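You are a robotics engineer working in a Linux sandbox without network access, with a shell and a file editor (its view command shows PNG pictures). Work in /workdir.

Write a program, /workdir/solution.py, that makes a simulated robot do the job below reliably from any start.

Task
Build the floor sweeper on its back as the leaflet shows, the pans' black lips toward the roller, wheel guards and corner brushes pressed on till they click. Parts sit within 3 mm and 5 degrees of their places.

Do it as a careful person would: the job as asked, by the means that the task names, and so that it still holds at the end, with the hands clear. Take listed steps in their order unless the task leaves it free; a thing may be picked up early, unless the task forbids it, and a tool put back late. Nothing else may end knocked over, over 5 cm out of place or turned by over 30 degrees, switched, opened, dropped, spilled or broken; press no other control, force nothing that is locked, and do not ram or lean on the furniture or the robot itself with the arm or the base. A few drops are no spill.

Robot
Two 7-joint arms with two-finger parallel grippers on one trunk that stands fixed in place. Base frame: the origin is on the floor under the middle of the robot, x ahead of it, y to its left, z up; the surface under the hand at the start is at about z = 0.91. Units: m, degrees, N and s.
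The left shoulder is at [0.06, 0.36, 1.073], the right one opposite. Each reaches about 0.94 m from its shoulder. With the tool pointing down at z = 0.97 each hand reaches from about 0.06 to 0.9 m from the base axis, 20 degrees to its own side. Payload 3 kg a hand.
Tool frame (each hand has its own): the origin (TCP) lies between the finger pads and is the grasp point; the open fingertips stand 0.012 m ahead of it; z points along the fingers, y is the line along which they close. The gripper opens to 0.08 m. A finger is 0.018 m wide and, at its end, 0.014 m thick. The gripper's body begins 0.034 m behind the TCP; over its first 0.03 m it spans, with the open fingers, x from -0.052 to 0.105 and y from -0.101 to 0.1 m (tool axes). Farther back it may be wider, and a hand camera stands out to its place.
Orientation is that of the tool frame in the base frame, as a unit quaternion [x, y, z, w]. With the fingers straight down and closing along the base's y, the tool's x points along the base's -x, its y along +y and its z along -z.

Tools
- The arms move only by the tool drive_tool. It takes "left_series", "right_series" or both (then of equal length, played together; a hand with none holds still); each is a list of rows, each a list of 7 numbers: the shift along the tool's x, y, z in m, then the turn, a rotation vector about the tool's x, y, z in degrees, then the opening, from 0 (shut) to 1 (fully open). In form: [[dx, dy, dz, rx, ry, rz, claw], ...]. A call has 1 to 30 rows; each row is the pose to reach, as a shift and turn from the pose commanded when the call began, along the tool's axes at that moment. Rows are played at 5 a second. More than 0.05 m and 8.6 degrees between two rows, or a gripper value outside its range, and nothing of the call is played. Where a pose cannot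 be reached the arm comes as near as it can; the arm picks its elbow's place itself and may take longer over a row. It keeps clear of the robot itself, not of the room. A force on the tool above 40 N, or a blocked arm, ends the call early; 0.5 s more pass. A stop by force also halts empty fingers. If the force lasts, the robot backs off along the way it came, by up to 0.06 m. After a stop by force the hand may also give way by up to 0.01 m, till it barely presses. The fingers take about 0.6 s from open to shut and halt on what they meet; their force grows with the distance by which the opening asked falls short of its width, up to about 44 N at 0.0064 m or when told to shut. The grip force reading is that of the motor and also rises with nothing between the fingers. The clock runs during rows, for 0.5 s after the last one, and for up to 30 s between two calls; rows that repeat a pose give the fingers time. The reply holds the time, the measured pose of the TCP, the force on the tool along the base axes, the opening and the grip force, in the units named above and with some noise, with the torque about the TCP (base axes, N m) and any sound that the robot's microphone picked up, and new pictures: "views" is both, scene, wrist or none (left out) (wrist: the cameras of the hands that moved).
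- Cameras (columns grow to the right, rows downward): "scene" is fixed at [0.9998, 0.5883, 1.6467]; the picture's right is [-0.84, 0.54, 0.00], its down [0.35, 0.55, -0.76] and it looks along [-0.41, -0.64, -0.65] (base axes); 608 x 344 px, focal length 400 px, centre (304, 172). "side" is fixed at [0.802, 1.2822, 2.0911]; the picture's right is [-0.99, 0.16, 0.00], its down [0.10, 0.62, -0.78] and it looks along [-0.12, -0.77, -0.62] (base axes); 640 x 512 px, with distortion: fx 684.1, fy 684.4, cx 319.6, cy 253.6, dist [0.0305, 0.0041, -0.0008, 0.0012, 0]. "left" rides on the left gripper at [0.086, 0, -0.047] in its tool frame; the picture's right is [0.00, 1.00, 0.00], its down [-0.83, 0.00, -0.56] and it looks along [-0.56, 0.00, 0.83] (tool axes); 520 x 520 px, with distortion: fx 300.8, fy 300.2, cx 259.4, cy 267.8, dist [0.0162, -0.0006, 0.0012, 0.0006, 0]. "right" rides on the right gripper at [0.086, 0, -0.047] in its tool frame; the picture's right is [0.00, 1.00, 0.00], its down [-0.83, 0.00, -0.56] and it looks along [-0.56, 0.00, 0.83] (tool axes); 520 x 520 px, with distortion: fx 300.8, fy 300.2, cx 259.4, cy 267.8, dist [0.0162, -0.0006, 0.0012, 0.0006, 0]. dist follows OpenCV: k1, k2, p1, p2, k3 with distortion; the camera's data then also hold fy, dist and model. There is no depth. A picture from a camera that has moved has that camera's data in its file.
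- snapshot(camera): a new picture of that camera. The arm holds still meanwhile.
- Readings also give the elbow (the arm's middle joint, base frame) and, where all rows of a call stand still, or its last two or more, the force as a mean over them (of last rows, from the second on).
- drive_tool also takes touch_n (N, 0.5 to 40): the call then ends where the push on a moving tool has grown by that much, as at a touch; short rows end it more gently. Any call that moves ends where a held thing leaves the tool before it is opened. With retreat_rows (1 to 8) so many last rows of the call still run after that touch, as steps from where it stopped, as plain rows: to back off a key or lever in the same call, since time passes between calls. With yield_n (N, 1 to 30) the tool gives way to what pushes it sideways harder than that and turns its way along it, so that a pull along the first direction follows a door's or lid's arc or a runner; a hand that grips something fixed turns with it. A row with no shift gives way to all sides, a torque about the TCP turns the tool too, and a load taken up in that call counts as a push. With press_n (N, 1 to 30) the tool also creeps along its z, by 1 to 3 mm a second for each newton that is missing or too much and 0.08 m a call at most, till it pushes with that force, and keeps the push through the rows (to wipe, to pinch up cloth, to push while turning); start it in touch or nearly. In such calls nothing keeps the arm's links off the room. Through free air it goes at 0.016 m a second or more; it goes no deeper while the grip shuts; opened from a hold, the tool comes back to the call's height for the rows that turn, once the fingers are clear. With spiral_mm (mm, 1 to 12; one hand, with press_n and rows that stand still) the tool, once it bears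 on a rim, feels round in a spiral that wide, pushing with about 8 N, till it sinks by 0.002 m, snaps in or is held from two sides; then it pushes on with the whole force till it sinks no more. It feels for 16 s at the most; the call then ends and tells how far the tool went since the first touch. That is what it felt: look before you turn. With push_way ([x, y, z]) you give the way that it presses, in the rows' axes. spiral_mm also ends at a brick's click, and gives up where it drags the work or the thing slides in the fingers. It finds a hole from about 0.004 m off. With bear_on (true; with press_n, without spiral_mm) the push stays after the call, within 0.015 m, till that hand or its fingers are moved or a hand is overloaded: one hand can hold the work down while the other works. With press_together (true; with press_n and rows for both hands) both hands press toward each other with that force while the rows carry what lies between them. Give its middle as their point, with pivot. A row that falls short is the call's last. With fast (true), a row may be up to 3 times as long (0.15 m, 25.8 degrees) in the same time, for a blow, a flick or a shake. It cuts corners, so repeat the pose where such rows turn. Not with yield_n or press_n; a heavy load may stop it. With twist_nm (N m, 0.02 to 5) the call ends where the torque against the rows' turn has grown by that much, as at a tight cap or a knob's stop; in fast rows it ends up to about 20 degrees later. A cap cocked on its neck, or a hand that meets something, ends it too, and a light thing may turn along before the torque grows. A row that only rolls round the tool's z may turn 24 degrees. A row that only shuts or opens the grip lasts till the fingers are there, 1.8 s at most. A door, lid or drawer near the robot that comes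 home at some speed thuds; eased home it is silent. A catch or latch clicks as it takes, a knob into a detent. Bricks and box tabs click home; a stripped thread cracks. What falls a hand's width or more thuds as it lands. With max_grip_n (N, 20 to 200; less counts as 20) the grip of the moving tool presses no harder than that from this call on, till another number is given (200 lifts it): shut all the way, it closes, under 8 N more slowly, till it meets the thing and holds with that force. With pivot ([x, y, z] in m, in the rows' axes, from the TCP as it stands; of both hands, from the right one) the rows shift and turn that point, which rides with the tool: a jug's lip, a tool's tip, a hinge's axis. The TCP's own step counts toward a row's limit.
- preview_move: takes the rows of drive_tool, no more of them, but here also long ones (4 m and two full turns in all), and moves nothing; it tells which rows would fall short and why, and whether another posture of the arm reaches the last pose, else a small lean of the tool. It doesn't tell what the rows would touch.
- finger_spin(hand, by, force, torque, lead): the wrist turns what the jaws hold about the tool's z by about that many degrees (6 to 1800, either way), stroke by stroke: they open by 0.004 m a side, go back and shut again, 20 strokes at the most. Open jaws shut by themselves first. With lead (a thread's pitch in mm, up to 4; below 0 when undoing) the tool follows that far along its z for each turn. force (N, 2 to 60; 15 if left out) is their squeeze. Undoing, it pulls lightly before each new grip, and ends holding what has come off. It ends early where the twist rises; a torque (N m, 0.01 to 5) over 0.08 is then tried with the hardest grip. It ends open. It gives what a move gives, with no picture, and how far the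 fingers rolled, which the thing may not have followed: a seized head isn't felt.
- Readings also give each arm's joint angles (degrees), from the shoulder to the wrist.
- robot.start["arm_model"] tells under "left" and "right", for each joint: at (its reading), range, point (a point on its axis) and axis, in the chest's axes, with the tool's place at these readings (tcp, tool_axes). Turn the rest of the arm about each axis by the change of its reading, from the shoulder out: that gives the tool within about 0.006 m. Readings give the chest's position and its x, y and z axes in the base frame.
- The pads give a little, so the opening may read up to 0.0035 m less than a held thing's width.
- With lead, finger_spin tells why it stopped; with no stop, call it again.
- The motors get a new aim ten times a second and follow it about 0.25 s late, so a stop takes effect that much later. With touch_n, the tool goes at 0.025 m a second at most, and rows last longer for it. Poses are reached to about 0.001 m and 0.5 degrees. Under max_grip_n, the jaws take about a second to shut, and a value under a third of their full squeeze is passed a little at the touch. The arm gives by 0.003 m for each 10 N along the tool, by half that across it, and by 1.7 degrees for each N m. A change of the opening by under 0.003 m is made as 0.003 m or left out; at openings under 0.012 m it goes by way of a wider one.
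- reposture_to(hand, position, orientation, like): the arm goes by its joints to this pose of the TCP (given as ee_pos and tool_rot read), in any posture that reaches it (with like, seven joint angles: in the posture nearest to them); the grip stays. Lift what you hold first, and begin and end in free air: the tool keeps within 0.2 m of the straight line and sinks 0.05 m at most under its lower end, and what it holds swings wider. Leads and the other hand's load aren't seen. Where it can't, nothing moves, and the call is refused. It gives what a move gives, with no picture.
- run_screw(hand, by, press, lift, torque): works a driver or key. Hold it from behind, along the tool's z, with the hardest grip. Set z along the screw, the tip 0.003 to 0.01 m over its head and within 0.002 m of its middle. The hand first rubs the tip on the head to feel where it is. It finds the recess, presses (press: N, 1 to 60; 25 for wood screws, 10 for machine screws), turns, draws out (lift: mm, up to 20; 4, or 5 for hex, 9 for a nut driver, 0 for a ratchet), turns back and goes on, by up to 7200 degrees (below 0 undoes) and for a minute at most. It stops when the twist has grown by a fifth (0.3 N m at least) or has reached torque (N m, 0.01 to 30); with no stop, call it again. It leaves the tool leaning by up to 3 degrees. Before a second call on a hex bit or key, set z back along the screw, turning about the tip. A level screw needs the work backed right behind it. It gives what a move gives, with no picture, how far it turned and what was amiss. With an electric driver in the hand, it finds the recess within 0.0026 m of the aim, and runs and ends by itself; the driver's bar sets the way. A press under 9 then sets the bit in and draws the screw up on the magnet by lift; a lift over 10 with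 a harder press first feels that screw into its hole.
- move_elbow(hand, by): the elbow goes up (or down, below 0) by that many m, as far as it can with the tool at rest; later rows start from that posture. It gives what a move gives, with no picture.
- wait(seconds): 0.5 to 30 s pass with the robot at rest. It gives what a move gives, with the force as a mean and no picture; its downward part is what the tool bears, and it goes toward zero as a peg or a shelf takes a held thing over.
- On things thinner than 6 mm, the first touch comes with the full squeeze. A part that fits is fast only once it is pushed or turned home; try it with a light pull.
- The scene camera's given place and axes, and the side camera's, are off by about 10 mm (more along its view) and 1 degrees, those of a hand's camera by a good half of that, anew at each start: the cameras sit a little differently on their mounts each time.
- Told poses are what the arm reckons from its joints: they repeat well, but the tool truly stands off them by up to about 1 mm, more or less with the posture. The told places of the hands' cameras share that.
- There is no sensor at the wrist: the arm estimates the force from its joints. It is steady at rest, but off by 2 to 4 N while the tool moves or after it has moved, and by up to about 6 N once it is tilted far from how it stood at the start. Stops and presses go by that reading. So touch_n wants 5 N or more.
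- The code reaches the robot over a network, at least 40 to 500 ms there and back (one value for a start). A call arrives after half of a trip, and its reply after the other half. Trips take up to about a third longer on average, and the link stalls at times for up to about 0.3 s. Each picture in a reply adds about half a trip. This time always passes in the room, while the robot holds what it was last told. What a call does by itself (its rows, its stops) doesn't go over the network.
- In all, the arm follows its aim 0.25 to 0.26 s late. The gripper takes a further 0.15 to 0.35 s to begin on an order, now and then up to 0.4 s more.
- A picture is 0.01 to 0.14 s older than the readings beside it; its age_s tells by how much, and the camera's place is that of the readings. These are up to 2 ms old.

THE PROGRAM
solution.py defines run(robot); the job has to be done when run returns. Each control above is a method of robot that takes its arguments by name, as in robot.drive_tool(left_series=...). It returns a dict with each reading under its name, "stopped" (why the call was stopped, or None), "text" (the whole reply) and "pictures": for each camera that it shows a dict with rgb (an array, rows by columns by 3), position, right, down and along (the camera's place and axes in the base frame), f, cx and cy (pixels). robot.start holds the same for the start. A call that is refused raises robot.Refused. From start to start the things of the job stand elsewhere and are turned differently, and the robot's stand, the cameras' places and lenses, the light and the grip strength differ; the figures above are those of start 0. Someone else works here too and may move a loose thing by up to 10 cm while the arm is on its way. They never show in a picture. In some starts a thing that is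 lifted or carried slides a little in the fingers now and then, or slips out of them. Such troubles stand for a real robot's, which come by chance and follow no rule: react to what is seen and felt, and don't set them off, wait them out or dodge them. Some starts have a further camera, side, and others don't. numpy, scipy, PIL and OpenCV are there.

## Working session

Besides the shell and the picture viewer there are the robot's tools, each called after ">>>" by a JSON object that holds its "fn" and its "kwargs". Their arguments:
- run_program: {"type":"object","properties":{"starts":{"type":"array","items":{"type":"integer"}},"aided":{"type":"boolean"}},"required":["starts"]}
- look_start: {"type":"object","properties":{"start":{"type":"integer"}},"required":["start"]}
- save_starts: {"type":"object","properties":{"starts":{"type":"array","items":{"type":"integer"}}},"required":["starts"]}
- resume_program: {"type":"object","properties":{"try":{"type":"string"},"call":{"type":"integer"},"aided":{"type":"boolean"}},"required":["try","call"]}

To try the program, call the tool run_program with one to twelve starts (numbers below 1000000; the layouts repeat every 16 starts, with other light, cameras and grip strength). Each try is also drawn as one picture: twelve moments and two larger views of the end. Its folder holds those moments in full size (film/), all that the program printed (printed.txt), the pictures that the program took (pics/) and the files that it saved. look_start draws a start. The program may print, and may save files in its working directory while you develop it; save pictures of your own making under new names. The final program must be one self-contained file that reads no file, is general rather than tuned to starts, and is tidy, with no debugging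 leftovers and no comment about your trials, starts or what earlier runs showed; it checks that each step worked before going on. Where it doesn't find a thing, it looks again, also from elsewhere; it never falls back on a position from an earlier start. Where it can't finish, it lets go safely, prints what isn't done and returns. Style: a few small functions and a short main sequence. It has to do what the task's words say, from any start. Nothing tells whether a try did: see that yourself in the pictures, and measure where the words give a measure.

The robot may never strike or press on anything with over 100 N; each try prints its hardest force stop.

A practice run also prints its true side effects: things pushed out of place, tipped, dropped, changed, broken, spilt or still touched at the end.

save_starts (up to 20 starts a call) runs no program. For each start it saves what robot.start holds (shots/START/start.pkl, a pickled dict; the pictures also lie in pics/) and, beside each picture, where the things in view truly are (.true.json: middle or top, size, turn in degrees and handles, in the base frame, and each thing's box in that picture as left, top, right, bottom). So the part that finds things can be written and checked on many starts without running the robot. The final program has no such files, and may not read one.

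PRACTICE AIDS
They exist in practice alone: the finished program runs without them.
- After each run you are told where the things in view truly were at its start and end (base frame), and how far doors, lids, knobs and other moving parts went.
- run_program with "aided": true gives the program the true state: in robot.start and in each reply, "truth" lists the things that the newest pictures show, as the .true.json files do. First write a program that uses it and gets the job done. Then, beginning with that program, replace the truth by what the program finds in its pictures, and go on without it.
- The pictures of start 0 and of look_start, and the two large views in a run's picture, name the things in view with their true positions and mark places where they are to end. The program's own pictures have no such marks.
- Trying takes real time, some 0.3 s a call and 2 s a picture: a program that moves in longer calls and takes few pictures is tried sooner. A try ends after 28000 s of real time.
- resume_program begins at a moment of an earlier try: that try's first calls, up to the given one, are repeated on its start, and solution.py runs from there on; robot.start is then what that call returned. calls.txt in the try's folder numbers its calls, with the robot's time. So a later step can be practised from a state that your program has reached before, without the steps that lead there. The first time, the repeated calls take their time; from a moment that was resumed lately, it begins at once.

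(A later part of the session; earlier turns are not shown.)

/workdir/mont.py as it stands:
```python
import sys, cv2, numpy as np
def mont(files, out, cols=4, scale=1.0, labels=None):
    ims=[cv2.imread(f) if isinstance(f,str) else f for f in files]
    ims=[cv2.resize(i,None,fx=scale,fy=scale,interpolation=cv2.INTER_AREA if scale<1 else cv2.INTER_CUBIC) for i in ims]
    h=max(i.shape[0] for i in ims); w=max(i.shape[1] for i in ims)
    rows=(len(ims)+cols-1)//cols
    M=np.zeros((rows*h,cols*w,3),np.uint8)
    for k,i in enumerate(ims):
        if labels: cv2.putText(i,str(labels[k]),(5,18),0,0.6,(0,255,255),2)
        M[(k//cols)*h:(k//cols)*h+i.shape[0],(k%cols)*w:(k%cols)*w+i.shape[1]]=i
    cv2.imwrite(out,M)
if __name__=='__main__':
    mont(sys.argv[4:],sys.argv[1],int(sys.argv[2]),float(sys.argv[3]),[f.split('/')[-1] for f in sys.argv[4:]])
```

>>> {"fn": "run_program", "kwargs": {"starts": [175,176,177,178,179,180,181,182,183,184,185,186]}}

```text
start 175: the program ran to its end; ended at 1029 s after 355 calls; force stops 0; side effects: none; picture: runs/041_start175/film.png
truly, at the start (base frame, m): red sweeper housing middle [0.641, 0.074, 0.934], turned -132.0 degrees; yellow comb middle [0.877, 0.192, 0.914], turned -135.0 degrees; brush roller middle [0.926, 0.141, 0.94], turned -141.0 degrees; grey dust pan middle [0.761, 0.287, 0.934], turned -138.0 degrees; grey dust pan middle [0.845, 0.246, 0.934], turned -130.0 degrees; sweeper wheel middle [0.328, -0.104, 0.942], turned -133.0 degrees; sweeper wheel middle [0.384, -0.156, 0.942], turned -133.0 degrees; sweeper wheel middle [0.439, -0.208, 0.942], turned -133.0 degrees; sweeper wheel middle [0.495, -0.26, 0.942], turned -133.0 degrees; black wheel guard middle [0.488, -0.026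, 0.917], turned -140.0 degrees; black wheel guard middle [0.433, -0.094, 0.917], turned -140.0 degrees; corner brush middle [0.735, -0.102, 0.922], turned -110.0 degrees; corner brush middle [0.628, -0.207, 0.922], turned 18.0 degrees; corner brush middle [0.683, -0.145, 0.922], turned 42.0 degrees; corner brush middle [0.552, -0.164, 0.922], turned 37.0 degrees; sweeper leaflet middle [0.84, -0.225, 1.043], turned -135.0 degrees
truly, at the end (base frame, m): red sweeper housing middle [0.643, 0.074, 0.934], turned -132.0 degrees; yellow comb middle [0.642, 0.074, 0.918], turned -132.0 degrees; brush roller middle [0.643, 0.074, 0.945], turned -132.0 degrees; grey dust pan middle [0.6, 0.113, 0.938], turned 48.0 degrees; grey dust pan middle [0.686, 0.035, 0.938], turned -132.0 degrees; sweeper wheel middle [0.671, 0.19, 0.942], turned -132.0 degrees; sweeper wheel middle [0.756, 0.113, 0.942], turned -132.0 degrees; sweeper wheel middle [0.615, -0.044, 0.942], turned -132.0 degrees; sweeper wheel middle [0.529, 0.035, 0.942], turned -132.0 degrees; black wheel guard middle [0.713, 0.152, 0.957], turned -132.0 degrees; black wheel guard middle [0.572, -0.005, 0.957], turned -132.0 degrees; corner brush middle [0.487, 0.073, 0.954], turned -1.0 degrees; corner brush middle [0.798, 0.075, 0.954], turned 29.0 degrees; corner brush middle [0.658, -0.081, 0.954], turned 73.0 degrees; corner brush middle [0.628, 0.229, 0.954], turned 71.0 degrees
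truly, parts that move: top sink unit drawer slides from 0 (shut) to 475 (open) mm: 0 at the start, 0 to 0 on the way, 0 at the end
looking again: the guard is not where it was
the sweeper is built

start 176: the program ran to its end; ended at 766 s after 348 calls; force stops 0; side effects: none; picture: runs/041_start176/film.png
truly, at the start (base frame, m): red sweeper housing middle [0.655, -0.087, 0.934], turned -135.0 degrees; yellow comb middle [0.878, 0.051, 0.914], turned -135.0 degrees; brush roller middle [0.926, 0.001, 0.94], turned -125.0 degrees; grey dust pan middle [0.748, 0.162, 0.934], turned -132.0 degrees; grey dust pan middle [0.851, 0.102, 0.934], turned -134.0 degrees; sweeper wheel middle [0.317, -0.248, 0.942], turned -135.0 degrees; sweeper wheel middle [0.37, -0.302, 0.942], turned -135.0 degrees; sweeper wheel middle [0.424, -0.356, 0.942], turned -135.0 degrees; sweeper wheel middle [0.477, -0.41, 0.942], turned -135.0 degrees; black wheel guard middle [0.49, -0.173, 0.917], turned -136.0 degrees; black wheel guard middle [0.434, -0.24, 0.917], turned -139.0 degrees; corner brush middle [0.827, -0.151, 0.922], turned 18.0 degrees; corner brush middle [0.694, -0.296, 0.922], turned 76.0 degrees; corner brush middle [0.594, -0.341, 0.922], turned 177.0 degrees; corner brush middle [0.591, -0.504, 0.922], turned 22.0 degrees; wheel rack middle [0.397, -0.329, 0.928], turned -135.0 degrees
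truly, at the end (base frame, m): red sweeper housing middle [0.654, -0.086, 0.934], turned -135.0 degrees; yellow comb middle [0.655, -0.086, 0.918], turned -135.0 degrees; brush roller middle [0.654, -0.086, 0.945], turned -135.0 degrees; grey dust pan middle [0.613, -0.045, 0.938], turned 45.0 degrees; grey dust pan middle [0.696, -0.128, 0.938], turned -135.0 degrees; sweeper wheel middle [0.688, 0.028, 0.942], turned -135.0 degrees; sweeper wheel middle [0.538, -0.12, 0.942], turned -135.0 degrees; sweeper wheel middle [0.77, -0.054, 0.942], turned -135.0 degrees; sweeper wheel middle [0.62, -0.202, 0.942], turned 45.0 degrees; black wheel guard middle [0.729, -0.012, 0.957], turned -135.0 degrees; black wheel guard middle [0.579, -0.161, 0.957], turned -135.0 degrees; corner brush middle [0.81, -0.094, 0.954], turned 22.0 degrees; corner brush middle [0.498, -0.079, 0.954], turned -148.0 degrees; corner brush middle [0.647, 0.069, 0.954], turned -135.0 degrees; corner brush middle [0.661, -0.242, 0.954], turned 135.0 degrees; wheel rack middle [0.397, -0.329, 0.928], turned -135.0 degrees
truly, parts that move: top sink unit drawer slides from 0 (shut) to 475 (open) mm: 0 at the start, 0 to 0 on the way, 0 at the end
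the sweeper is built

start 177: the program ran to its end; ended at 744 s after 333 calls; force stops 0; side effects: none; picture: runs/041_start177/film.png
truly, at the start (base frame, m): red sweeper housing middle [0.637, 0.072, 0.934], turned -133.0 degrees; yellow comb middle [0.86, 0.204, 0.914], turned -121.0 degrees; brush roller middle [0.954, 0.109, 0.94], turned -113.0 degrees; grey dust pan middle [0.755, 0.331, 0.934], turned -135.0 degrees; grey dust pan middle [0.808, 0.27, 0.934], turned 41.0 degrees; sweeper wheel middle [0.343, -0.122, 0.942], turned -134.0 degrees; sweeper wheel middle [0.398, -0.174, 0.942], turned -134.0 degrees; sweeper wheel middle [0.453, -0.227, 0.942], turned -134.0 degrees; sweeper wheel middle [0.508, -0.279, 0.942], turned -134.0 degrees; black wheel guard middle [0.508, -0.044, 0.917], turned -133.0 degrees; black wheel guard middle [0.445, -0.086, 0.917], turned -132.0 degrees; corner brush middle [0.635, -0.189, 0.922], turned -176.0 degrees; corner brush middle [0.582, -0.157, 0.922], turned 50.0 degrees; corner brush middle [0.749, -0.057, 0.922], turned -71.0 degrees; corner brush middle [0.543, -0.212, 0.922], turned 22.0 degrees; wheel rack middle [0.426, -0.201, 0.928], turned -134.0 degrees
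truly, at the end (base frame, m): red sweeper housing middle [0.635, 0.069, 0.934], turned -134.0 degrees; yellow comb middle [0.635, 0.069, 0.918], turned -134.0 degrees; brush roller middle [0.635, 0.07, 0.945], turned -134.0 degrees; grey dust pan middle [0.677, 0.029, 0.938], turned -134.0 degrees; grey dust pan middle [0.593, 0.11, 0.938], turned 46.0 degrees; sweeper wheel middle [0.604, -0.048, 0.942], turned -134.0 degrees; sweeper wheel middle [0.52, 0.033, 0.942], turned -133.0 degrees; sweeper wheel middle [0.665, 0.186, 0.942], turned -134.0 degrees; sweeper wheel middle [0.749, 0.106, 0.942], turned -133.0 degrees; black wheel guard middle [0.707, 0.146, 0.957], turned -133.0 degrees; black wheel guard middle [0.562, -0.007, 0.957], turned -133.0 degrees; corner brush middle [0.624, 0.225, 0.954], turned -172.0 degrees; corner brush middle [0.645, -0.086, 0.954], turned 56.0 degrees; corner brush middle [0.479, 0.073, 0.954], turned 70.0 degrees; corner brush middle [0.79, 0.066, 0.954], turned 91.0 degrees
truly, parts that move: top sink unit drawer slides from 0 (shut) to 475 (open) mm: 0 at the start, 0 to 0 on the way, 0 at the end
looking again: the pan is not where it was
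the sweeper is built

start 178: the program ran to its end; ended at 794 s after 333 calls; force stops 0; side effects: none; picture: runs/041_start178/film.png
truly, at the start (base frame, m): red sweeper housing middle [0.662, 0.002, 0.934], turned -134.0 degrees; yellow comb middle [0.766, -0.135, 0.914], turned -141.0 degrees; brush roller middle [0.909, 0.099, 0.94], turned -115.0 degrees; grey dust pan middle [0.756, 0.235, 0.934], turned -129.0 degrees; grey dust pan middle [0.827, 0.173, 0.934], turned -135.0 degrees; sweeper wheel middle [0.352, -0.198, 0.942], turned -135.0 degrees; sweeper wheel middle [0.406, -0.251, 0.942], turned -135.0 degrees; sweeper wheel middle [0.46, -0.305, 0.942], turned -135.0 degrees; sweeper wheel middle [0.514, -0.359, 0.942], turned -135.0 degrees; black wheel guard middle [0.52, -0.121, 0.917], turned -125.0 degrees; black wheel guard middle [0.437, -0.166, 0.917], turned -142.0 degrees; corner brush middle [0.614, -0.265, 0.922], turned 114.0 degrees; corner brush middle [0.657, -0.429, 0.922], turned 7.0 degrees; corner brush middle [0.677, -0.227, 0.922], turned 136.0 degrees; corner brush middle [0.554, -0.294, 0.922], turned 160.0 degrees; wheel rack middle [0.433, -0.279, 0.928], turned -135.0 degrees
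truly, at the end (base frame, m): red sweeper housing middle [0.661, 0.003, 0.934], turned -135.0 degrees; yellow comb middle [0.662, 0.004, 0.918], turned -135.0 degrees; brush roller middle [0.661, 0.004, 0.945], turned 45.0 degrees; grey dust pan middle [0.703, -0.038, 0.938], turned -135.0 degrees; grey dust pan middle [0.621, 0.045, 0.938], turned 45.0 degrees; sweeper wheel middle [0.777, 0.036, 0.942], turned -135.0 degrees; sweeper wheel middle [0.696, 0.119, 0.942], turned -135.0 degrees; sweeper wheel middle [0.627, -0.113, 0.942], turned -135.0 degrees; sweeper wheel middle [0.546, -0.03, 0.942], turned -135.0 degrees; black wheel guard middle [0.586, -0.071, 0.957], turned -135.0 degrees; black wheel guard middle [0.736, 0.077, 0.957], turned -135.0 degrees; corner brush middle [0.817, -0.005, 0.954], turned -156.0 degrees; corner brush middle [0.655, 0.159, 0.954], turned 95.0 degrees; corner brush middle [0.668, -0.153, 0.954], turned -87.0 degrees; corner brush middle [0.506, 0.011, 0.954], turned -122.0 degrees
truly, parts that move: top sink unit drawer slides from 0 (shut) to 475 (open) mm: 0 at the start, 0 to 0 on the way, 0 at the end
the sweeper is built

start 179: the program ran to its end; ended at 745 s after 330 calls; force stops 0; side effects: none; picture: runs/041_start179/film.png
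truly, at the start (base frame, m): red sweeper housing middle [0.634, 0.001, 0.934], turned -137.0 degrees; yellow comb middle [0.877, 0.141, 0.914], turned -137.0 degrees; brush roller middle [0.922, 0.023, 0.94], turned -139.0 degrees; grey dust pan middle [0.761, 0.238, 0.934], turned -127.0 degrees; grey dust pan middle [0.808, 0.16, 0.934], turned -136.0 degrees; sweeper wheel middle [0.34, -0.175, 0.942], turned -136.0 degrees; sweeper wheel middle [0.393, -0.23, 0.942], turned -136.0 degrees; sweeper wheel middle [0.446, -0.285, 0.942], turned -136.0 degrees; sweeper wheel middle [0.498, -0.34, 0.942], turned -136.0 degrees; black wheel guard middle [0.495, -0.102, 0.917], turned -134.0 degrees; black wheel guard middle [0.446, -0.161, 0.917], turned -129.0 degrees; corner brush middle [0.548, -0.257, 0.922], turned 162.0 degrees; corner brush middle [0.808, -0.108, 0.922], turned -144.0 degrees; corner brush middle [0.645, -0.239, 0.922], turned -27.0 degrees; corner brush middle [0.572, -0.432, 0.922], turned -59.0 degrees; wheel rack middle [0.42, -0.258, 0.928], turned -136.0 degrees
truly, at the end (base frame, m): red sweeper housing middle [0.637, 0.003, 0.934], turned -137.0 degrees; yellow comb middle [0.637, 0.004, 0.918], turned -137.0 degrees; brush roller middle [0.638, 0.004, 0.945], turned -138.0 degrees; grey dust pan middle [0.598, 0.047, 0.938], turned 43.0 degrees; grey dust pan middle [0.677, -0.039, 0.938], turned -137.0 degrees; sweeper wheel middle [0.521, -0.025, 0.942], turned -137.0 degrees; sweeper wheel middle [0.676, 0.118, 0.942], turned -138.0 degrees; sweeper wheel middle [0.755, 0.032, 0.942], turned -137.0 degrees; sweeper wheel middle [0.6, -0.111, 0.942], turned -137.0 degrees; black wheel guard middle [0.715, 0.075, 0.957],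 turned -138.0 degrees; black wheel guard middle [0.56, -0.068, 0.957], turned -137.0 degrees; corner brush middle [0.638, -0.152, 0.954], turned -139.0 degrees; corner brush middle [0.793, -0.01, 0.954], turned -166.0 degrees; corner brush middle [0.482, 0.017, 0.954], turned 1.0 degrees; corner brush middle [0.637, 0.159, 0.954], turned 61.0 degrees
truly, parts that move: top sink unit drawer slides from 0 (shut) to 475 (open) mm: 0 at the start, 0 to 0 on the way, 0 at the end
looking again: the pan is not where it was
the sweeper is built

start 180: the program ran to its end; ended at 766 s after 313 calls; force stops 0; side effects: none; picture: runs/041_start180/film.png
truly, at the start (base frame, m): red sweeper housing middle [0.454, 0.468, 0.934], turned -92.0 degrees; yellow comb middle [0.576, 0.715, 0.914], turned -92.0 degrees; brush roller middle [0.645, 0.667, 0.94], turned -94.0 degrees; grey dust pan middle [0.353, 0.706, 0.934], turned -84.0 degrees; grey dust pan middle [0.459, 0.721, 0.934], turned -72.0 degrees; sweeper wheel middle [0.385, 0.129, 0.942], turned -92.0 degrees; sweeper wheel middle [0.461, 0.127, 0.942], turned -92.0 degrees; sweeper wheel middle [0.537, 0.124, 0.942], turned -92.0 degrees; sweeper wheel middle [0.613, 0.122, 0.942], turned -92.0 degrees; black wheel guard middle [0.436, 0.293, 0.917], turned -86.0 degrees; black wheel guard middle [0.415, 0.21, 0.917], turned -86.0 degrees; corner brush middle [0.567, 0.24, 0.922], turned 85.0 degrees; corner brush middle [0.633, 0.256, 0.922], turned 136.0 degrees; corner brush middle [0.662, 0.359, 0.922], turned 171.0 degrees; corner brush middle [0.647, 0.495, 0.922], turned -40.0 degrees; wheel rack middle [0.5, 0.125, 0.928], turned -92.0 degrees
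truly, at the end (base frame, m): red sweeper housing middle [0.457, 0.466, 0.934], turned -93.0 degrees; yellow comb middle [0.457, 0.466, 0.918], turned -93.0 degrees; brush roller middle [0.457, 0.466, 0.945], turned -93.0 degrees; grey dust pan middle [0.399, 0.469, 0.938], turned 87.0 degrees; grey dust pan middle [0.516, 0.463, 0.938], turned -93.0 degrees; sweeper wheel middle [0.395, 0.362, 0.942], turned -92.0 degrees; sweeper wheel middle [0.51, 0.358, 0.942], turned -93.0 degrees; sweeper wheel middle [0.405, 0.573, 0.942], turned -93.0 degrees; sweeper wheel middle [0.521, 0.568, 0.942], turned -93.0 degrees; black wheel guard middle [0.462, 0.571, 0.957], turned -93.0 degrees; black wheel guard middle [0.452, 0.36, 0.957], turned -93.0 degrees; corner brush middle [0.567, 0.356, 0.954], turned 117.0 degrees; corner brush middle [0.347, 0.576, 0.954], turned -177.0 degrees; corner brush middle [0.577, 0.565, 0.954], turned 174.0 degrees; corner brush middle [0.338, 0.366, 0.954], turned -23.0 degrees
truly, parts that move: top sink unit drawer slides from 0 (shut) to 475 (open) mm: 0 at the start, 0 to 0 on the way, 0 at the end; soap dispenser pump slides from 0 (shut) to 13 (open) mm: -0 at the start, -0 to -0 on the way, -0 at the end
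looking again: lifting the pan was stopped: stopped in row 8 (left hand): the held thing left the tool; the commanded pose is now the measured one
the sweeper is built

start 181: the program ran to its end; ended at 812 s after 340 calls; force stops 0; side effects: none; picture: runs/041_start181/film.png
truly, at the start (base frame, m): red sweeper housing middle [0.581, -0.003, 0.934], turned -140.0 degrees; yellow comb middle [0.906, 0.005, 0.914], turned -126.0 degrees; brush roller middle [0.857, 0.072, 0.94], turned -135.0 degrees; grey dust pan middle [0.689, 0.237, 0.934], turned -134.0 degrees; grey dust pan middle [0.805, 0.136, 0.934], turned -131.0 degrees; sweeper wheel middle [0.271, -0.205, 0.942], turned -132.0 degrees; sweeper wheel middle [0.328, -0.256, 0.942], turned -132.0 degrees; sweeper wheel middle [0.385, -0.306, 0.942], turned -132.0 degrees; sweeper wheel middle [0.441, -0.357, 0.942], turned -132.0 degrees; black wheel guard middle [0.429, -0.112, 0.917], turned -129.0 degrees; black wheel guard middle [0.354, -0.157, 0.917], turned -140.0 degrees; corner brush middle [0.526, -0.206, 0.922], turned 43.0 degrees; corner brush middle [0.468, -0.255, 0.922], turned 38.0 degrees; corner brush middle [0.674, -0.163, 0.922], turned 112.0 degrees; corner brush middle [0.565, -0.256, 0.922], turned 53.0 degrees; sweeper leaflet middle [0.721, -0.326, 1.043], turned -137.0 degrees
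truly, at the end (base frame, m): red sweeper housing middle [0.582, -0.004, 0.934], turned -141.0 degrees; yellow comb middle [0.582, -0.003, 0.918], turned -141.0 degrees; brush roller middle [0.583, -0.004, 0.945], turned -141.0 degrees; grey dust pan middle [0.546, 0.041, 0.938], turned 39.0 degrees; grey dust pan middle [0.619, -0.049, 0.938], turned -141.0 degrees; sweeper wheel middle [0.701, 0.017, 0.942], turned -141.0 degrees; sweeper wheel middle [0.628, 0.108, 0.942], turned -141.0 degrees; sweeper wheel middle [0.465, -0.026, 0.942], turned -141.0 degrees; sweeper wheel middle [0.537, -0.115, 0.942], turned -141.0 degrees; black wheel guard middle [0.664, 0.063, 0.957], turned -141.0 degrees; black wheel guard middle [0.5, -0.071, 0.957], turned -141.0 degrees; corner brush middle [0.428, 0.019, 0.954], turned 79.0 degrees; corner brush middle [0.591, 0.151, 0.954], turned 95.0 degrees; corner brush middle [0.573, -0.159, 0.954], turned -132.0 degrees; corner brush middle [0.736, -0.027, 0.954], turned 82.0 degrees
truly, parts that move: top sink unit drawer slides from 0 (shut) to 475 (open) mm: 0 at the start, 0 to 0 on the way, 0 at the end
the sweeper is built

start 182: the program ran to its end; ended at 1115 s after 407 calls; force stops 0; side effects: none; picture: runs/041_start182/film.png
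truly, at the start (base frame, m): red sweeper housing middle [0.723, 0.059, 0.934], turned -138.0 degrees; yellow comb middle [0.915, 0.2, 0.914], turned -141.0 degrees; brush roller middle [0.966, 0.158, 0.94], turned -132.0 degrees; grey dust pan middle [0.79, 0.347, 0.934], turned -140.0 degrees; grey dust pan middle [0.884, 0.283, 0.934], turned -129.0 degrees; sweeper wheel middle [0.418, -0.097, 0.942], turned -142.0 degrees; sweeper wheel middle [0.465, -0.157, 0.942], turned -142.0 degrees; sweeper wheel middle [0.511, -0.217, 0.942], turned -142.0 degrees; sweeper wheel middle [0.558, -0.277, 0.942], turned -142.0 degrees; black wheel guard middle [0.576, -0.044, 0.917], turned -132.0 degrees; black wheel guard middle [0.47, -0.037, 0.917], turned -137.0 degrees; corner brush middle [0.572, 0.159, 0.922], turned -77.0 degrees; corner brush middle [0.59, -0.166, 0.922], turned 40.0 degrees; corner brush middle [0.674, -0.155, 0.922], turned 51.0 degrees; corner brush middle [0.639, -0.213, 0.922], turned 44.0 degrees; wheel rack middle [0.488, -0.188, 0.928], turned -142.0 degrees
truly, at the end (base frame, m): red sweeper housing middle [0.713, 0.06, 0.934], turned -138.0 degrees; yellow comb middle [0.713, 0.06, 0.918], turned -138.0 degrees; brush roller middle [0.713, 0.061, 0.945], turned -138.0 degrees; grey dust pan middle [0.675, 0.103, 0.938], turned 42.0 degrees; grey dust pan middle [0.752, 0.017, 0.938], turned -138.0 degrees; sweeper wheel middle [0.752, 0.174, 0.942], turned -137.0 degrees; sweeper wheel middle [0.596, 0.032, 0.942], turned -138.0 degrees; sweeper wheel middle [0.674, -0.054, 0.942], turned -137.0 degrees; sweeper wheel middle [0.83, 0.088, 0.942], turned -137.0 degrees; black wheel guard middle [0.791, 0.131, 0.957], turned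 -138.0 degrees; black wheel guard middle [0.635, -0.011, 0.957], turned -138.0 degrees; corner brush middle [0.558, 0.075, 0.954], turned -77.0 degrees; corner brush middle [0.713, 0.216, 0.954], turned 95.0 degrees; corner brush middle [0.712, -0.096, 0.954], turned 57.0 degrees; corner brush middle [0.902, 0.024, 0.925], turned 25.0 degrees
truly, parts that move: top sink unit drawer slides from 0 (shut) to 475 (open) mm: 0 at the start, 0 to 0 on the way, 0 at the end
looking again: the pan is not where it was
looking again: the brush is not in its place
looking again: the brush could not be gripped where it lay
looking again: the brush could not be gripped where it lay
looking again: the brush could not be gripped where it lay
looking again: the brush could not be gripped where it lay
looking again: the brush could not be gripped where it lay
looking again: the brush could not be gripped where it lay
looking again: the brush could not be gripped where it lay
looking again: the brush could not be gripped where it lay
looking again: the brush could not be gripped where it lay
not done: brush

start 183: the program ran to its end; ended at 848 s after 316 calls; force stops 0; side effects: none; picture: runs/041_start183/film.png
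truly, at the start (base frame, m): red sweeper housing middle [0.615, 0.108, 0.934], turned -133.0 degrees; yellow comb middle [0.862, 0.23, 0.914], turned -131.0 degrees; brush roller middle [0.91, 0.162, 0.94], turned -124.0 degrees; grey dust pan middle [0.72, 0.341, 0.934], turned -133.0 degrees; grey dust pan middle [0.8, 0.282, 0.934], turned -128.0 degrees; sweeper wheel middle [0.314, -0.064, 0.942], turned -135.0 degrees; sweeper wheel middle [0.367, -0.118, 0.942], turned -135.0 degrees; sweeper wheel middle [0.42, -0.172, 0.942], turned -135.0 degrees; sweeper wheel middle [0.474, -0.226, 0.942], turned -135.0 degrees; black wheel guard middle [0.457, -0.006, 0.917], turned -135.0 degrees; black wheel guard middle [0.434, -0.084, 0.917], turned -135.0 degrees; corner brush middle [0.732, -0.03, 0.922], turned -69.0 degrees; corner brush middle [0.574, -0.204, 0.922], turned -147.0 degrees; corner brush middle [0.644, -0.123, 0.922], turned 67.0 degrees; corner brush middle [0.516, -0.315, 0.922], turned -25.0 degrees; sweeper leaflet middle [0.798, -0.198, 1.043], turned -135.0 degrees
truly, at the end (base frame, m): red sweeper housing middle [0.618, 0.104, 0.934], turned -134.0 degrees; yellow comb middle [0.619, 0.104, 0.918], turned -134.0 degrees; brush roller middle [0.619, 0.104, 0.945], turned -134.0 degrees; grey dust pan middle [0.577, 0.144, 0.938], turned 46.0 degrees; grey dust pan middle [0.66, 0.063, 0.938], turned -134.0 degrees; sweeper wheel middle [0.734, 0.14, 0.942], turned -134.0 degrees; sweeper wheel middle [0.65, 0.219, 0.942], turned -134.0 degrees; sweeper wheel middle [0.504, 0.067, 0.942], turned -134.0 degrees; sweeper wheel middle [0.588, -0.012, 0.942], turned -134.0 degrees; black wheel guard middle [0.546, 0.027, 0.957],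 turned -134.0 degrees; black wheel guard middle [0.691, 0.18, 0.957], turned -133.0 degrees; corner brush middle [0.774, 0.1, 0.954], turned -71.0 degrees; corner brush middle [0.608, 0.259, 0.954], turned -164.0 degrees; corner brush middle [0.629, -0.052, 0.954], turned 46.0 degrees; corner brush middle [0.463, 0.107, 0.954], turned 32.0 degrees
truly, parts that move: top sink unit drawer slides from 0 (shut) to 475 (open) mm: 0 at the start, 0 to 0 on the way, 0 at the end
the sweeper is built

start 184: the program ran to its end; ended at 775 s after 320 calls; force stops 0; side effects: none; picture: runs/041_start184/film.png
truly, at the start (base frame, m): red sweeper housing middle [0.673, 0.056, 0.934], turned -134.0 degrees; yellow comb middle [0.902, 0.222, 0.914], turned -146.0 degrees; brush roller middle [0.929, 0.142, 0.94], turned -137.0 degrees; grey dust pan middle [0.77, 0.303, 0.934], turned -131.0 degrees; grey dust pan middle [0.827, 0.243, 0.934], turned -135.0 degrees; sweeper wheel middle [0.355, -0.11, 0.942], turned -135.0 degrees; sweeper wheel middle [0.409, -0.164, 0.942], turned -135.0 degrees; sweeper wheel middle [0.463, -0.217, 0.942], turned -135.0 degrees; sweeper wheel middle [0.517, -0.271, 0.942], turned -135.0 degrees; black wheel guard middle [0.548, -0.073, 0.917], turned 45.0 degrees; black wheel guard middle [0.473, -0.098, 0.917], turned -133.0 degrees; corner brush middle [0.596, -0.38, 0.922], turned 24.0 degrees; corner brush middle [0.446, 0.023, 0.922], turned -77.0 degrees; corner brush middle [0.642, -0.167, 0.922], turned -136.0 degrees; corner brush middle [0.552, -0.208, 0.922], turned -148.0 degrees; sweeper leaflet middle [0.81, -0.211, 1.043], turned -130.0 degrees
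truly, at the end (base frame, m): red sweeper housing middle [0.675, 0.05, 0.934], turned -135.0 degrees; yellow comb middle [0.675, 0.051, 0.918], turned -135.0 degrees; brush roller middle [0.675, 0.051, 0.945], turned -135.0 degrees; grey dust pan middle [0.634, 0.092, 0.938], turned 45.0 degrees; grey dust pan middle [0.716, 0.01, 0.938], turned -135.0 degrees; sweeper wheel middle [0.79, 0.085, 0.942], turned -135.0 degrees; sweeper wheel middle [0.709, 0.166, 0.942], turned -135.0 degrees; sweeper wheel middle [0.642, -0.065, 0.942], turned -135.0 degrees; sweeper wheel middle [0.56, 0.017, 0.942], turned -135.0 degrees; black wheel guard middle [0.749, 0.125, 0.957], turned 45.0 degrees; black wheel guard middle [0.6, -0.024, 0.957], turned -135.0 degrees; corner brush middle [0.519, 0.057, 0.954], turned 141.0 degrees; corner brush middle [0.668, 0.206, 0.954], turned -4.0 degrees; corner brush middle [0.682, -0.105, 0.954], turned -138.0 degrees; corner brush middle [0.83, 0.044, 0.954], turned -98.0 degrees
truly, parts that move: top sink unit drawer slides from 0 (shut) to 475 (open) mm: 0 at the start, 0 to 0 on the way, 0 at the end
the sweeper is built

start 185: the program ran to its end; ended at 720 s after 319 calls; force stops 0; side effects: none; picture: runs/041_start185/film.png
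truly, at the start (base frame, m): red sweeper housing middle [0.647, 0.134, 0.934], turned -140.0 degrees; yellow comb middle [0.889, 0.264, 0.914], turned -138.0 degrees; brush roller middle [0.931, 0.222, 0.94], turned -136.0 degrees; grey dust pan middle [0.764, 0.357, 0.934], turned -136.0 degrees; grey dust pan middle [0.835, 0.304, 0.934], turned -131.0 degrees; sweeper wheel middle [0.351, -0.047, 0.942], turned -138.0 degrees; sweeper wheel middle [0.401, -0.104, 0.942], turned -138.0 degrees; sweeper wheel middle [0.452, -0.16, 0.942], turned -138.0 degrees; sweeper wheel middle [0.502, -0.217, 0.942], turned -138.0 degrees; black wheel guard middle [0.498, 0.027, 0.917], turned -134.0 degrees; black wheel guard middle [0.458, -0.049, 0.917], turned -135.0 degrees; corner brush middle [0.589, -0.084, 0.922], turned -80.0 degrees; corner brush middle [0.554, -0.147, 0.922], turned -27.0 degrees; corner brush middle [0.73, -0.032, 0.922], turned 45.0 degrees; corner brush middle [0.62, -0.295, 0.922], turned -44.0 degrees; wheel rack middle [0.427, -0.132, 0.928], turned -138.0 degrees
truly, at the end (base frame, m): red sweeper housing middle [0.645, 0.133, 0.934], turned -140.0 degrees; yellow comb middle [0.645, 0.133, 0.918], turned -140.0 degrees; brush roller middle [0.646, 0.133, 0.945], turned -140.0 degrees; grey dust pan middle [0.608, 0.178, 0.938], turned 40.0 degrees; grey dust pan middle [0.683, 0.088, 0.938], turned -140.0 degrees; sweeper wheel middle [0.601, 0.02, 0.942], turned -140.0 degrees; sweeper wheel middle [0.688, 0.245, 0.942], turned -140.0 degrees; sweeper wheel middle [0.527, 0.108, 0.942], turned -140.0 degrees; sweeper wheel middle [0.763, 0.156, 0.942], turned -140.0 degrees; black wheel guard middle [0.725, 0.201, 0.957], turned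 -140.0 degrees; black wheel guard middle [0.564, 0.065, 0.957], turned -140.0 degrees; corner brush middle [0.639, -0.023, 0.954], turned -78.0 degrees; corner brush middle [0.799, 0.112, 0.954], turned 35.0 degrees; corner brush middle [0.651, 0.288, 0.954], turned 60.0 degrees; corner brush middle [0.49, 0.153, 0.954], turned 17.0 degrees
truly, parts that move: top sink unit drawer slides from 0 (shut) to 475 (open) mm: 0 at the start, 0 to 0 on the way, 0 at the end
the sweeper is built

start 186: the program ran to its end; ended at 861 s after 358 calls; force stops 0; side effects: none; picture: runs/041_start186/film.png
truly, at the start (base frame, m): red sweeper housing middle [0.643, 0.002, 0.934], turned -136.0 degrees; yellow comb middle [0.878, 0.122, 0.914], turned -135.0 degrees; brush roller middle [0.937, 0.06, 0.94], turned -118.0 degrees; grey dust pan middle [0.777, 0.241, 0.934], turned -141.0 degrees; grey dust pan middle [0.856, 0.183, 0.934], turned -136.0 degrees; sweeper wheel middle [0.343, -0.184, 0.942], turned -132.0 degrees; sweeper wheel middle [0.399, -0.235, 0.942], turned -132.0 degrees; sweeper wheel middle [0.456, -0.286, 0.942], turned -132.0 degrees; sweeper wheel middle [0.513, -0.336, 0.942], turned -132.0 degrees; black wheel guard middle [0.515, -0.128, 0.917], turned -136.0 degrees; black wheel guard middle [0.465, -0.176, 0.917], turned -137.0 degrees; corner brush middle [0.744, -0.161, 0.922], turned -33.0 degrees; corner brush middle [0.562, -0.281, 0.922], turned 9.0 degrees; corner brush middle [0.615, -0.319, 0.922], turned -42.0 degrees; corner brush middle [0.566, -0.415, 0.922], turned -38.0 degrees; wheel rack middle [0.428, -0.261, 0.928], turned -132.0 degrees
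truly, at the end (base frame, m): red sweeper housing middle [0.696, -0.022, 0.934], turned -132.0 degrees; yellow comb middle [0.696, -0.022, 0.918], turned -131.0 degrees; brush roller middle [0.696, -0.021, 0.945], turned -132.0 degrees; grey dust pan middle [0.653, 0.017, 0.938], turned 48.0 degrees; grey dust pan middle [0.74, -0.061, 0.938], turned -132.0 degrees; sweeper wheel middle [0.582, -0.062, 0.942], turned -131.0 degrees; sweeper wheel middle [0.669, -0.139, 0.942], turned -131.0 degrees; sweeper wheel middle [0.723, 0.095, 0.942], turned -132.0 degrees; sweeper wheel middle [0.81, 0.019, 0.942], turned -132.0 degrees; black wheel guard middle [0.626, -0.101, 0.957], turned -131.0 degrees; black wheel guard middle [0.766, 0.057, 0.957], turned -132.0 degrees; corner brush middle [0.68, 0.133, 0.954], turned 125.0 degrees; corner brush middle [0.541, -0.024, 0.954], turned 71.0 degrees; corner brush middle [0.852, -0.02, 0.954], turned 44.0 degrees; corner brush middle [0.712, -0.177, 0.954], turned 48.0 degrees
truly, parts that move: top sink unit drawer slides from 0 (shut) to 475 (open) mm: 0 at the start, 0 to 0 on the way, 0 at the end
the sweeper is built
```

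```bash
cd /workdir && cat > /tmp/e041.txt <<'E'
175: 643 74 934 -132;642 74 918 -132;643 74 945 -132;600 113 938 48;686 35 938 -132;671 190 942 -132;756 113 942 -132;615 -44 942 -132;529 35 942 -132;713 152 957 -132;572 -5 957 -132;487 73 954 -1;798 75 954 29;658 -81 954 73;628 229 954 71
176: 654 -86 934 -135;655 -86 918 -135;654 -86 945 -135;613 -45 938 45;696 -128 938 -135;688 28 942 -135;538 -120 942 -135;770 -54 942 -135;620 -202 942 45;729 -12 957 -135;579 -161 957 -135;810 -94 954 22;498 -79 954 -148;647 69 954 -135;661 -242 954 135
177: 635 69 934 -134;635 69 918 -134;635 70 945 -134;677 29 938 -134;593 110 938 46;604 -48 942 -134;520 33 942 -133;665 186 942 -134;749 106 942 -133;707 146 957 -133;562 -7 957 -133;624 225 954 -172;645 -86 954 56;479 73 954 70;790 66 954 91
178: 661 3 934 -135;662 4 918 -135;661 4 945 45;703 -38 938 -135;621 45 938 45;777 36 942 -135;696 119 942 -135;627 -113 942 -135;546 -30 942 -135;586 -71 957 -135;736 77 957 -135;817 -5 954 -156;655 159 954 95;668 -153 954 -87;506 11 954 -122
179: 637 3 934 -137;637 4 918 -137;638 4 945 -138;598 47 938 43;677 -39 938 -137;521 -25 942 -137;676 118 942 -138;755 32 942 -137;600 -111 942 -137;715 75 957 -138;560 -68 957 -137;638 -152 954 -139;793 -10 954 -166;482 17 954 1;637 159 954 61
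180: 457 466 934 -93;457 466 918 -93;457 466 945 -93;399 469 938 87;516 463 938 -93;395 362 942 -92;510 358 942 -93;405 573 942 -93;521 568 942 -93;462 571 957 -93;452 360 957 -93;567 356 954 117;347 576 954 -177;577 565 954 174;338 366 954 -23
181: 582 -4 934 -141;582 -3 918 -141;583 -4 945 -141;546 41 938 39;619 -49 938 -141;701 17 942 -141;628 108 942 -141;465 -26 942 -141;537 -115 942 -141;664 63 957 -141;500 -71 957 -141;428 19 954 79;591 151 954 95;573 -159 954 -132;736 -27 954 82
183: 618 104 934 -134;619 104 918 -134;619 104 945 -134;577 144 938 46;660 63 938 -134;734 140 942 -134;650 219 942 -134;504 67 942 -134;588 -12 942 -134;546 27 957 -134;691 180 957 -133;774 100 954 -71;608 259 954 -164;629 -52 954 46;463 107 954 32
184: 675 50 934 -135;675 51 918 -135;675 51 945 -135;634 92 938 45;716 10 938 -135;790 85 942 -135;709 166 942 -135;642 -65 942 -135;560 17 942 -135;749 125 957 45;600 -24 957 -135;519 57 954 141;668 206 954 -4;682 -105 954 -138;830 44 954 -98
185: 645 133 934 -140;645 133 918 -140;646 133 945 -140;608 178 938 40;683 88 938 -140;601 20 942 -140;688 245 942 -140;527 108 942 -140;763 156 942 -140;725 201 957 -140;564 65 957 -140;639 -23 954 -78;799 112 954 35;651 288 954 60;490 153 954 17
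186: 696 -22 934 -132;696 -22 918 -131;696 -21 945 -132;653 17 938 48;740 -61 938 -132;582 -62 942 -131;669 -139 942 -131;723 95 942 -132;810 19 942 -132;626 -101 957 -131;766 57 957 -132;680 133 954 125;541 -24 954 71;852 -20 954 44;712 -177 954 48
E
python3 endchk.py /tmp/e041.txt; sed -n 285,345p runs/041_start182/calls.txt | awk '{printf "%s:%s%s ", $1, substr($4,1,4), ($4=="snapshot"?"@"$2:"")}'; echo; ls runs/041_start182/pics/*.png | xargs -n1 basename | awk -F_ '$1>300' | tr '\n' ' '; cd runs/041_start186; python3 ../../mont.py /tmp/m.png 4 0.6 film/*.png
```

```text
175 worst level miss 1.1 mm, height miss 0 mm, turn 0 deg, seats filled 14/14, lips toward roller True
176 worst level miss 1.4 mm, height miss 0 mm, turn 0 deg, seats filled 14/14, lips toward roller True
177 worst level miss 1.0 mm, height miss 0 mm, turn 1 deg, seats filled 14/14, lips toward roller True
178 worst level miss 1.4 mm, height miss 0 mm, turn 0 deg, seats filled 14/14, lips toward roller True
179 worst level miss 1.4 mm, height miss 0 mm, turn 1 deg, seats filled 14/14, lips toward roller True
180 worst level miss 1.5 mm, height miss 0 mm, turn 1 deg, seats filled 14/14, lips toward roller True
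181 worst level miss 1.3 mm, height miss 0 mm, turn 0 deg, seats filled 14/14, lips toward roller True
183 worst level miss 1.5 mm, height miss 0 mm, turn 1 deg, seats filled 14/14, lips toward roller True
184 worst level miss 1.3 mm, height miss 0 mm, turn 0 deg, seats filled 14/14, lips toward roller True
185 worst level miss 1.2 mm, height miss 0 mm, turn 0 deg, seats filled 14/14, lips toward roller True
186 worst level miss 1.0 mm, height miss 0 mm, turn 1 deg, seats filled 14/14, lips toward roller True
285:driv 286:driv 287:snap@648.4 288:driv 289:snap@651.3 290:driv 291:driv 292:driv 293:driv 294:driv 295:driv 296:snap@677.5 297:driv 298:driv 299:driv 300:driv 301:driv 302:driv 303:driv 304:snap@695.1 305:driv 306:snap@696.4 307:driv 308:snap@697.7 309:driv 310:driv 311:driv 312:driv 313:snap@705.6 314:driv 315:driv 316:snap@714.0 317:driv 318:driv 319:snap@723.1 320:driv 321:driv 322:snap@735.6 323:driv 324:driv 325:driv 326:driv 327:driv 328:snap@749.7 329:driv 330:driv 331:snap@758.2 332:driv 333:snap@765.8 334:driv 335:snap@768.9 336:driv 337:snap@775.4 338:driv 339:snap@778.2 340:driv 341:snap@782.0 342:driv 343:snap@809.6 344:driv 345:snap@816.4 
302_left.png 305_left.png 311_left.png 319_left.png 324_left.png 326_left.png 334_left.png 342_left.png 344_left.png 346_left.png 351_left.png 355_left.png 358_left.png 361_left.png 368_left.png 371_left.png 373_left.png 375_left.png 377_left.png 379_left.png 381_left.png 384_left.png 386_left.png 388_left.png 390_left.png 392_left.png 395_left.png 397_left.png 399_left.png 401_left.png 403_left.png 406_left.png 408_left.png 410_left.png 412_left.png 414_left.png 416_left.png 419_left.png 421_left.png 423_left.png 425_left.png 427_left.png 429_left.png 431_left.png 433_left.png 436_left.png 438_left.png 440_left.png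 442_left.png 444_left.png 446_left.png 448_left.png 450_left.png 
```

View /tmp/m.png

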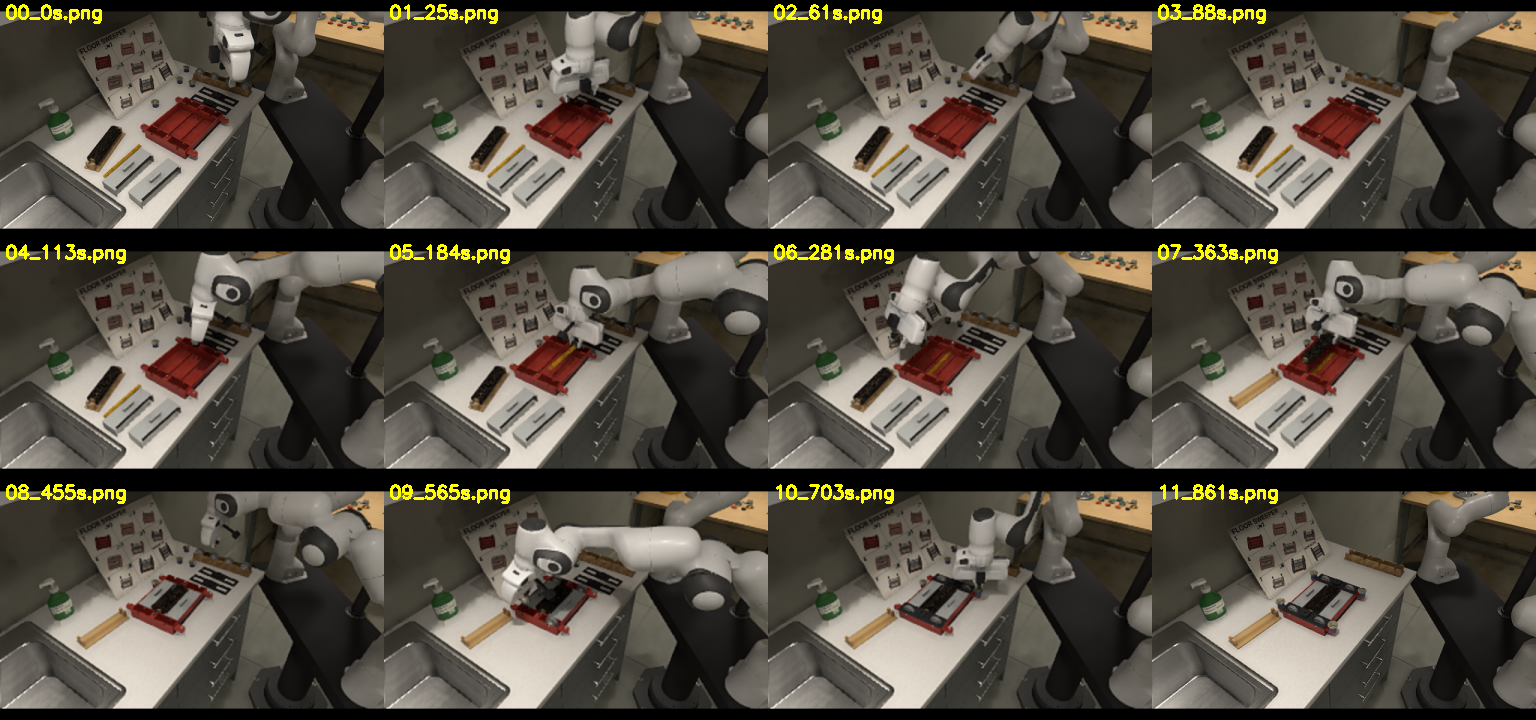

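```bash
cd /workdir; cmp solution.py /tmp/solution_041.py && echo same; ls runs/041_start182 | head; tail -60 runs/041_start182/printed.txt; sed -n 295,400p runs/041_start182/calls.txt | cut -c1-200
```

```text
same
calls.txt
film
film.png
pics
printed.txt
solution.py
looking again: the pan is not where it was
looking again: the brush is not in its place
looking again: the brush could not be gripped where it lay
looking again: the brush could not be gripped where it lay
looking again: the brush could not be gripped where it lay
looking again: the brush could not be gripped where it lay
looking again: the brush could not be gripped where it lay
looking again: the brush could not be gripped where it lay
looking again: the brush could not be gripped where it lay
looking again: the brush could not be gripped where it lay
looking again: the brush could not be gripped where it lay
not done: brush
295 677.5 s drive_tool
296 677.5 s snapshot
297 680.1 s drive_tool
298 682.9 s drive_tool
299 685.5 s drive_tool
300 686.9 s drive_tool
301 687.7 s drive_tool
302 694.2 s drive_tool
303 695.0 s drive_tool
304 695.1 s snapshot
305 696.3 s drive_tool
306 696.4 s snapshot
307 697.6 s drive_tool
308 697.7 s snapshot
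309 699.0 s drive_tool
310 701.7 s drive_tool
311 703.3 s drive_tool
312 705.4 s drive_tool
313 705.6 s snapshot
314 711.2 s drive_tool
315 714.0 s drive_tool
316 714.0 s snapshot
317 719.9 s drive_tool
318 723.0 s drive_tool
319 723.1 s snapshot
320 732.4 s drive_tool
321 735.4 s drive_tool
322 735.6 s snapshot
323 737.1 s drive_tool
324 740.4 s drive_tool
325 746.9 s drive_tool
326 748.2 s drive_tool
327 749.6 s drive_tool
328 749.7 s snapshot
329 755.2 s drive_tool
330 758.1 s drive_tool
331 758.2 s snapshot
332 765.7 s drive_tool
333 765.8 s snapshot
334 768.9 s drive_tool
335 768.9 s snapshot
336 775.3 s drive_tool
337 775.4 s snapshot
338 778.1 s drive_tool
339 778.2 s snapshot
340 781.9 s drive_tool
341 782.0 s snapshot
342 809.5 s drive_tool
343 809.6 s snapshot
344 816.3 s drive_tool
345 816.4 s snapshot
346 819.1 s drive_tool
347 819.2 s snapshot
348 823.0 s drive_tool
349 823.0 s snapshot
350 851.9 s drive_tool
351 852.0 s snapshot
352 858.3 s drive_tool
353 858.5 s snapshot
354 862.0 s drive_tool
355 862.0 s snapshot
356 866.5 s drive_tool
357 866.5 s snapshot
358 894.2 s drive_tool
359 894.2 s snapshot
360 900.6 s drive_tool
361 900.7 s snapshot
362 904.5 s drive_tool
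363 904.5 s snapshot
364 908.4 s drive_tool
365 908.5 s snapshot
366 937.2 s drive_tool
367 937.2 s snapshot
368 944.0 s drive_tool
369 944.1 s snapshot
370 946.8 s drive_tool
371 946.9 s snapshot
372 951.3 s drive_tool
373 951.3 s snapshot
374 979.3 s drive_tool
375 979.3 s snapshot
376 985.8 s drive_tool
377 985.8 s snapshot
378 988.7 s drive_tool
379 988.8 s snapshot
380 992.5 s drive_tool
381 992.7 s snapshot
382 1015.1 s drive_tool
383 1015.2 s snapshot
384 1022.2 s drive_tool
385 1022.3 s snapshot
386 1025.8 s drive_tool
387 1025.8 s snapshot
388 1030.2 s drive_tool
389 1030.3 s snapshot
390 1051.9 s drive_tool
391 1052.0 s snapshot
392 1056.9 s drive_tool
393 1057.0 s snapshot
394 1059.7 s drive_tool
395 1059.7 s snapshot
396 1063.2 s drive_tool
397 1063.3 s snapshot
398 1081.6 s drive_tool
399 1081.7 s snapshot
400 1086.6 s drive_tool
```

```bash
cd /workdir; ls src; wc -l src/*; ls runs/041_start182/pics | tail -60
```

```text
a_geom.py
b_vision.py
c_search.py
d_arm.py
e_plan.py
f_bench.py
g_fallen.py
h_work.py
  205 src/a_geom.py
  236 src/b_vision.py
  113 src/c_search.py
  164 src/d_arm.py
  198 src/e_plan.py
  316 src/f_bench.py
  214 src/g_fallen.py
  511 src/h_work.py
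 1957 total
388_left.json
388_left.png
390_left.json
390_left.png
392_left.json
392_left.png
395_left.json
395_left.png
397_left.json
397_left.png
399_left.json
399_left.png
401_left.json
401_left.png
403_left.json
403_left.png
406_left.json
406_left.png
408_left.json
408_left.png
410_left.json
410_left.png
412_left.json
412_left.png
414_left.json
414_left.png
416_left.json
416_left.png
419_left.json
419_left.png
421_left.json
421_left.png
423_left.json
423_left.png
425_left.json
425_left.png
427_left.json
427_left.png
429_left.json
429_left.png
431_left.json
431_left.png
433_left.json
433_left.png
436_left.json
436_left.png
438_left.json
438_left.png
440_left.json
440_left.png
442_left.json
442_left.png
444_left.json
444_left.png
446_left.json
446_left.png
448_left.json
448_left.png
450_left.json
450_left.png
```

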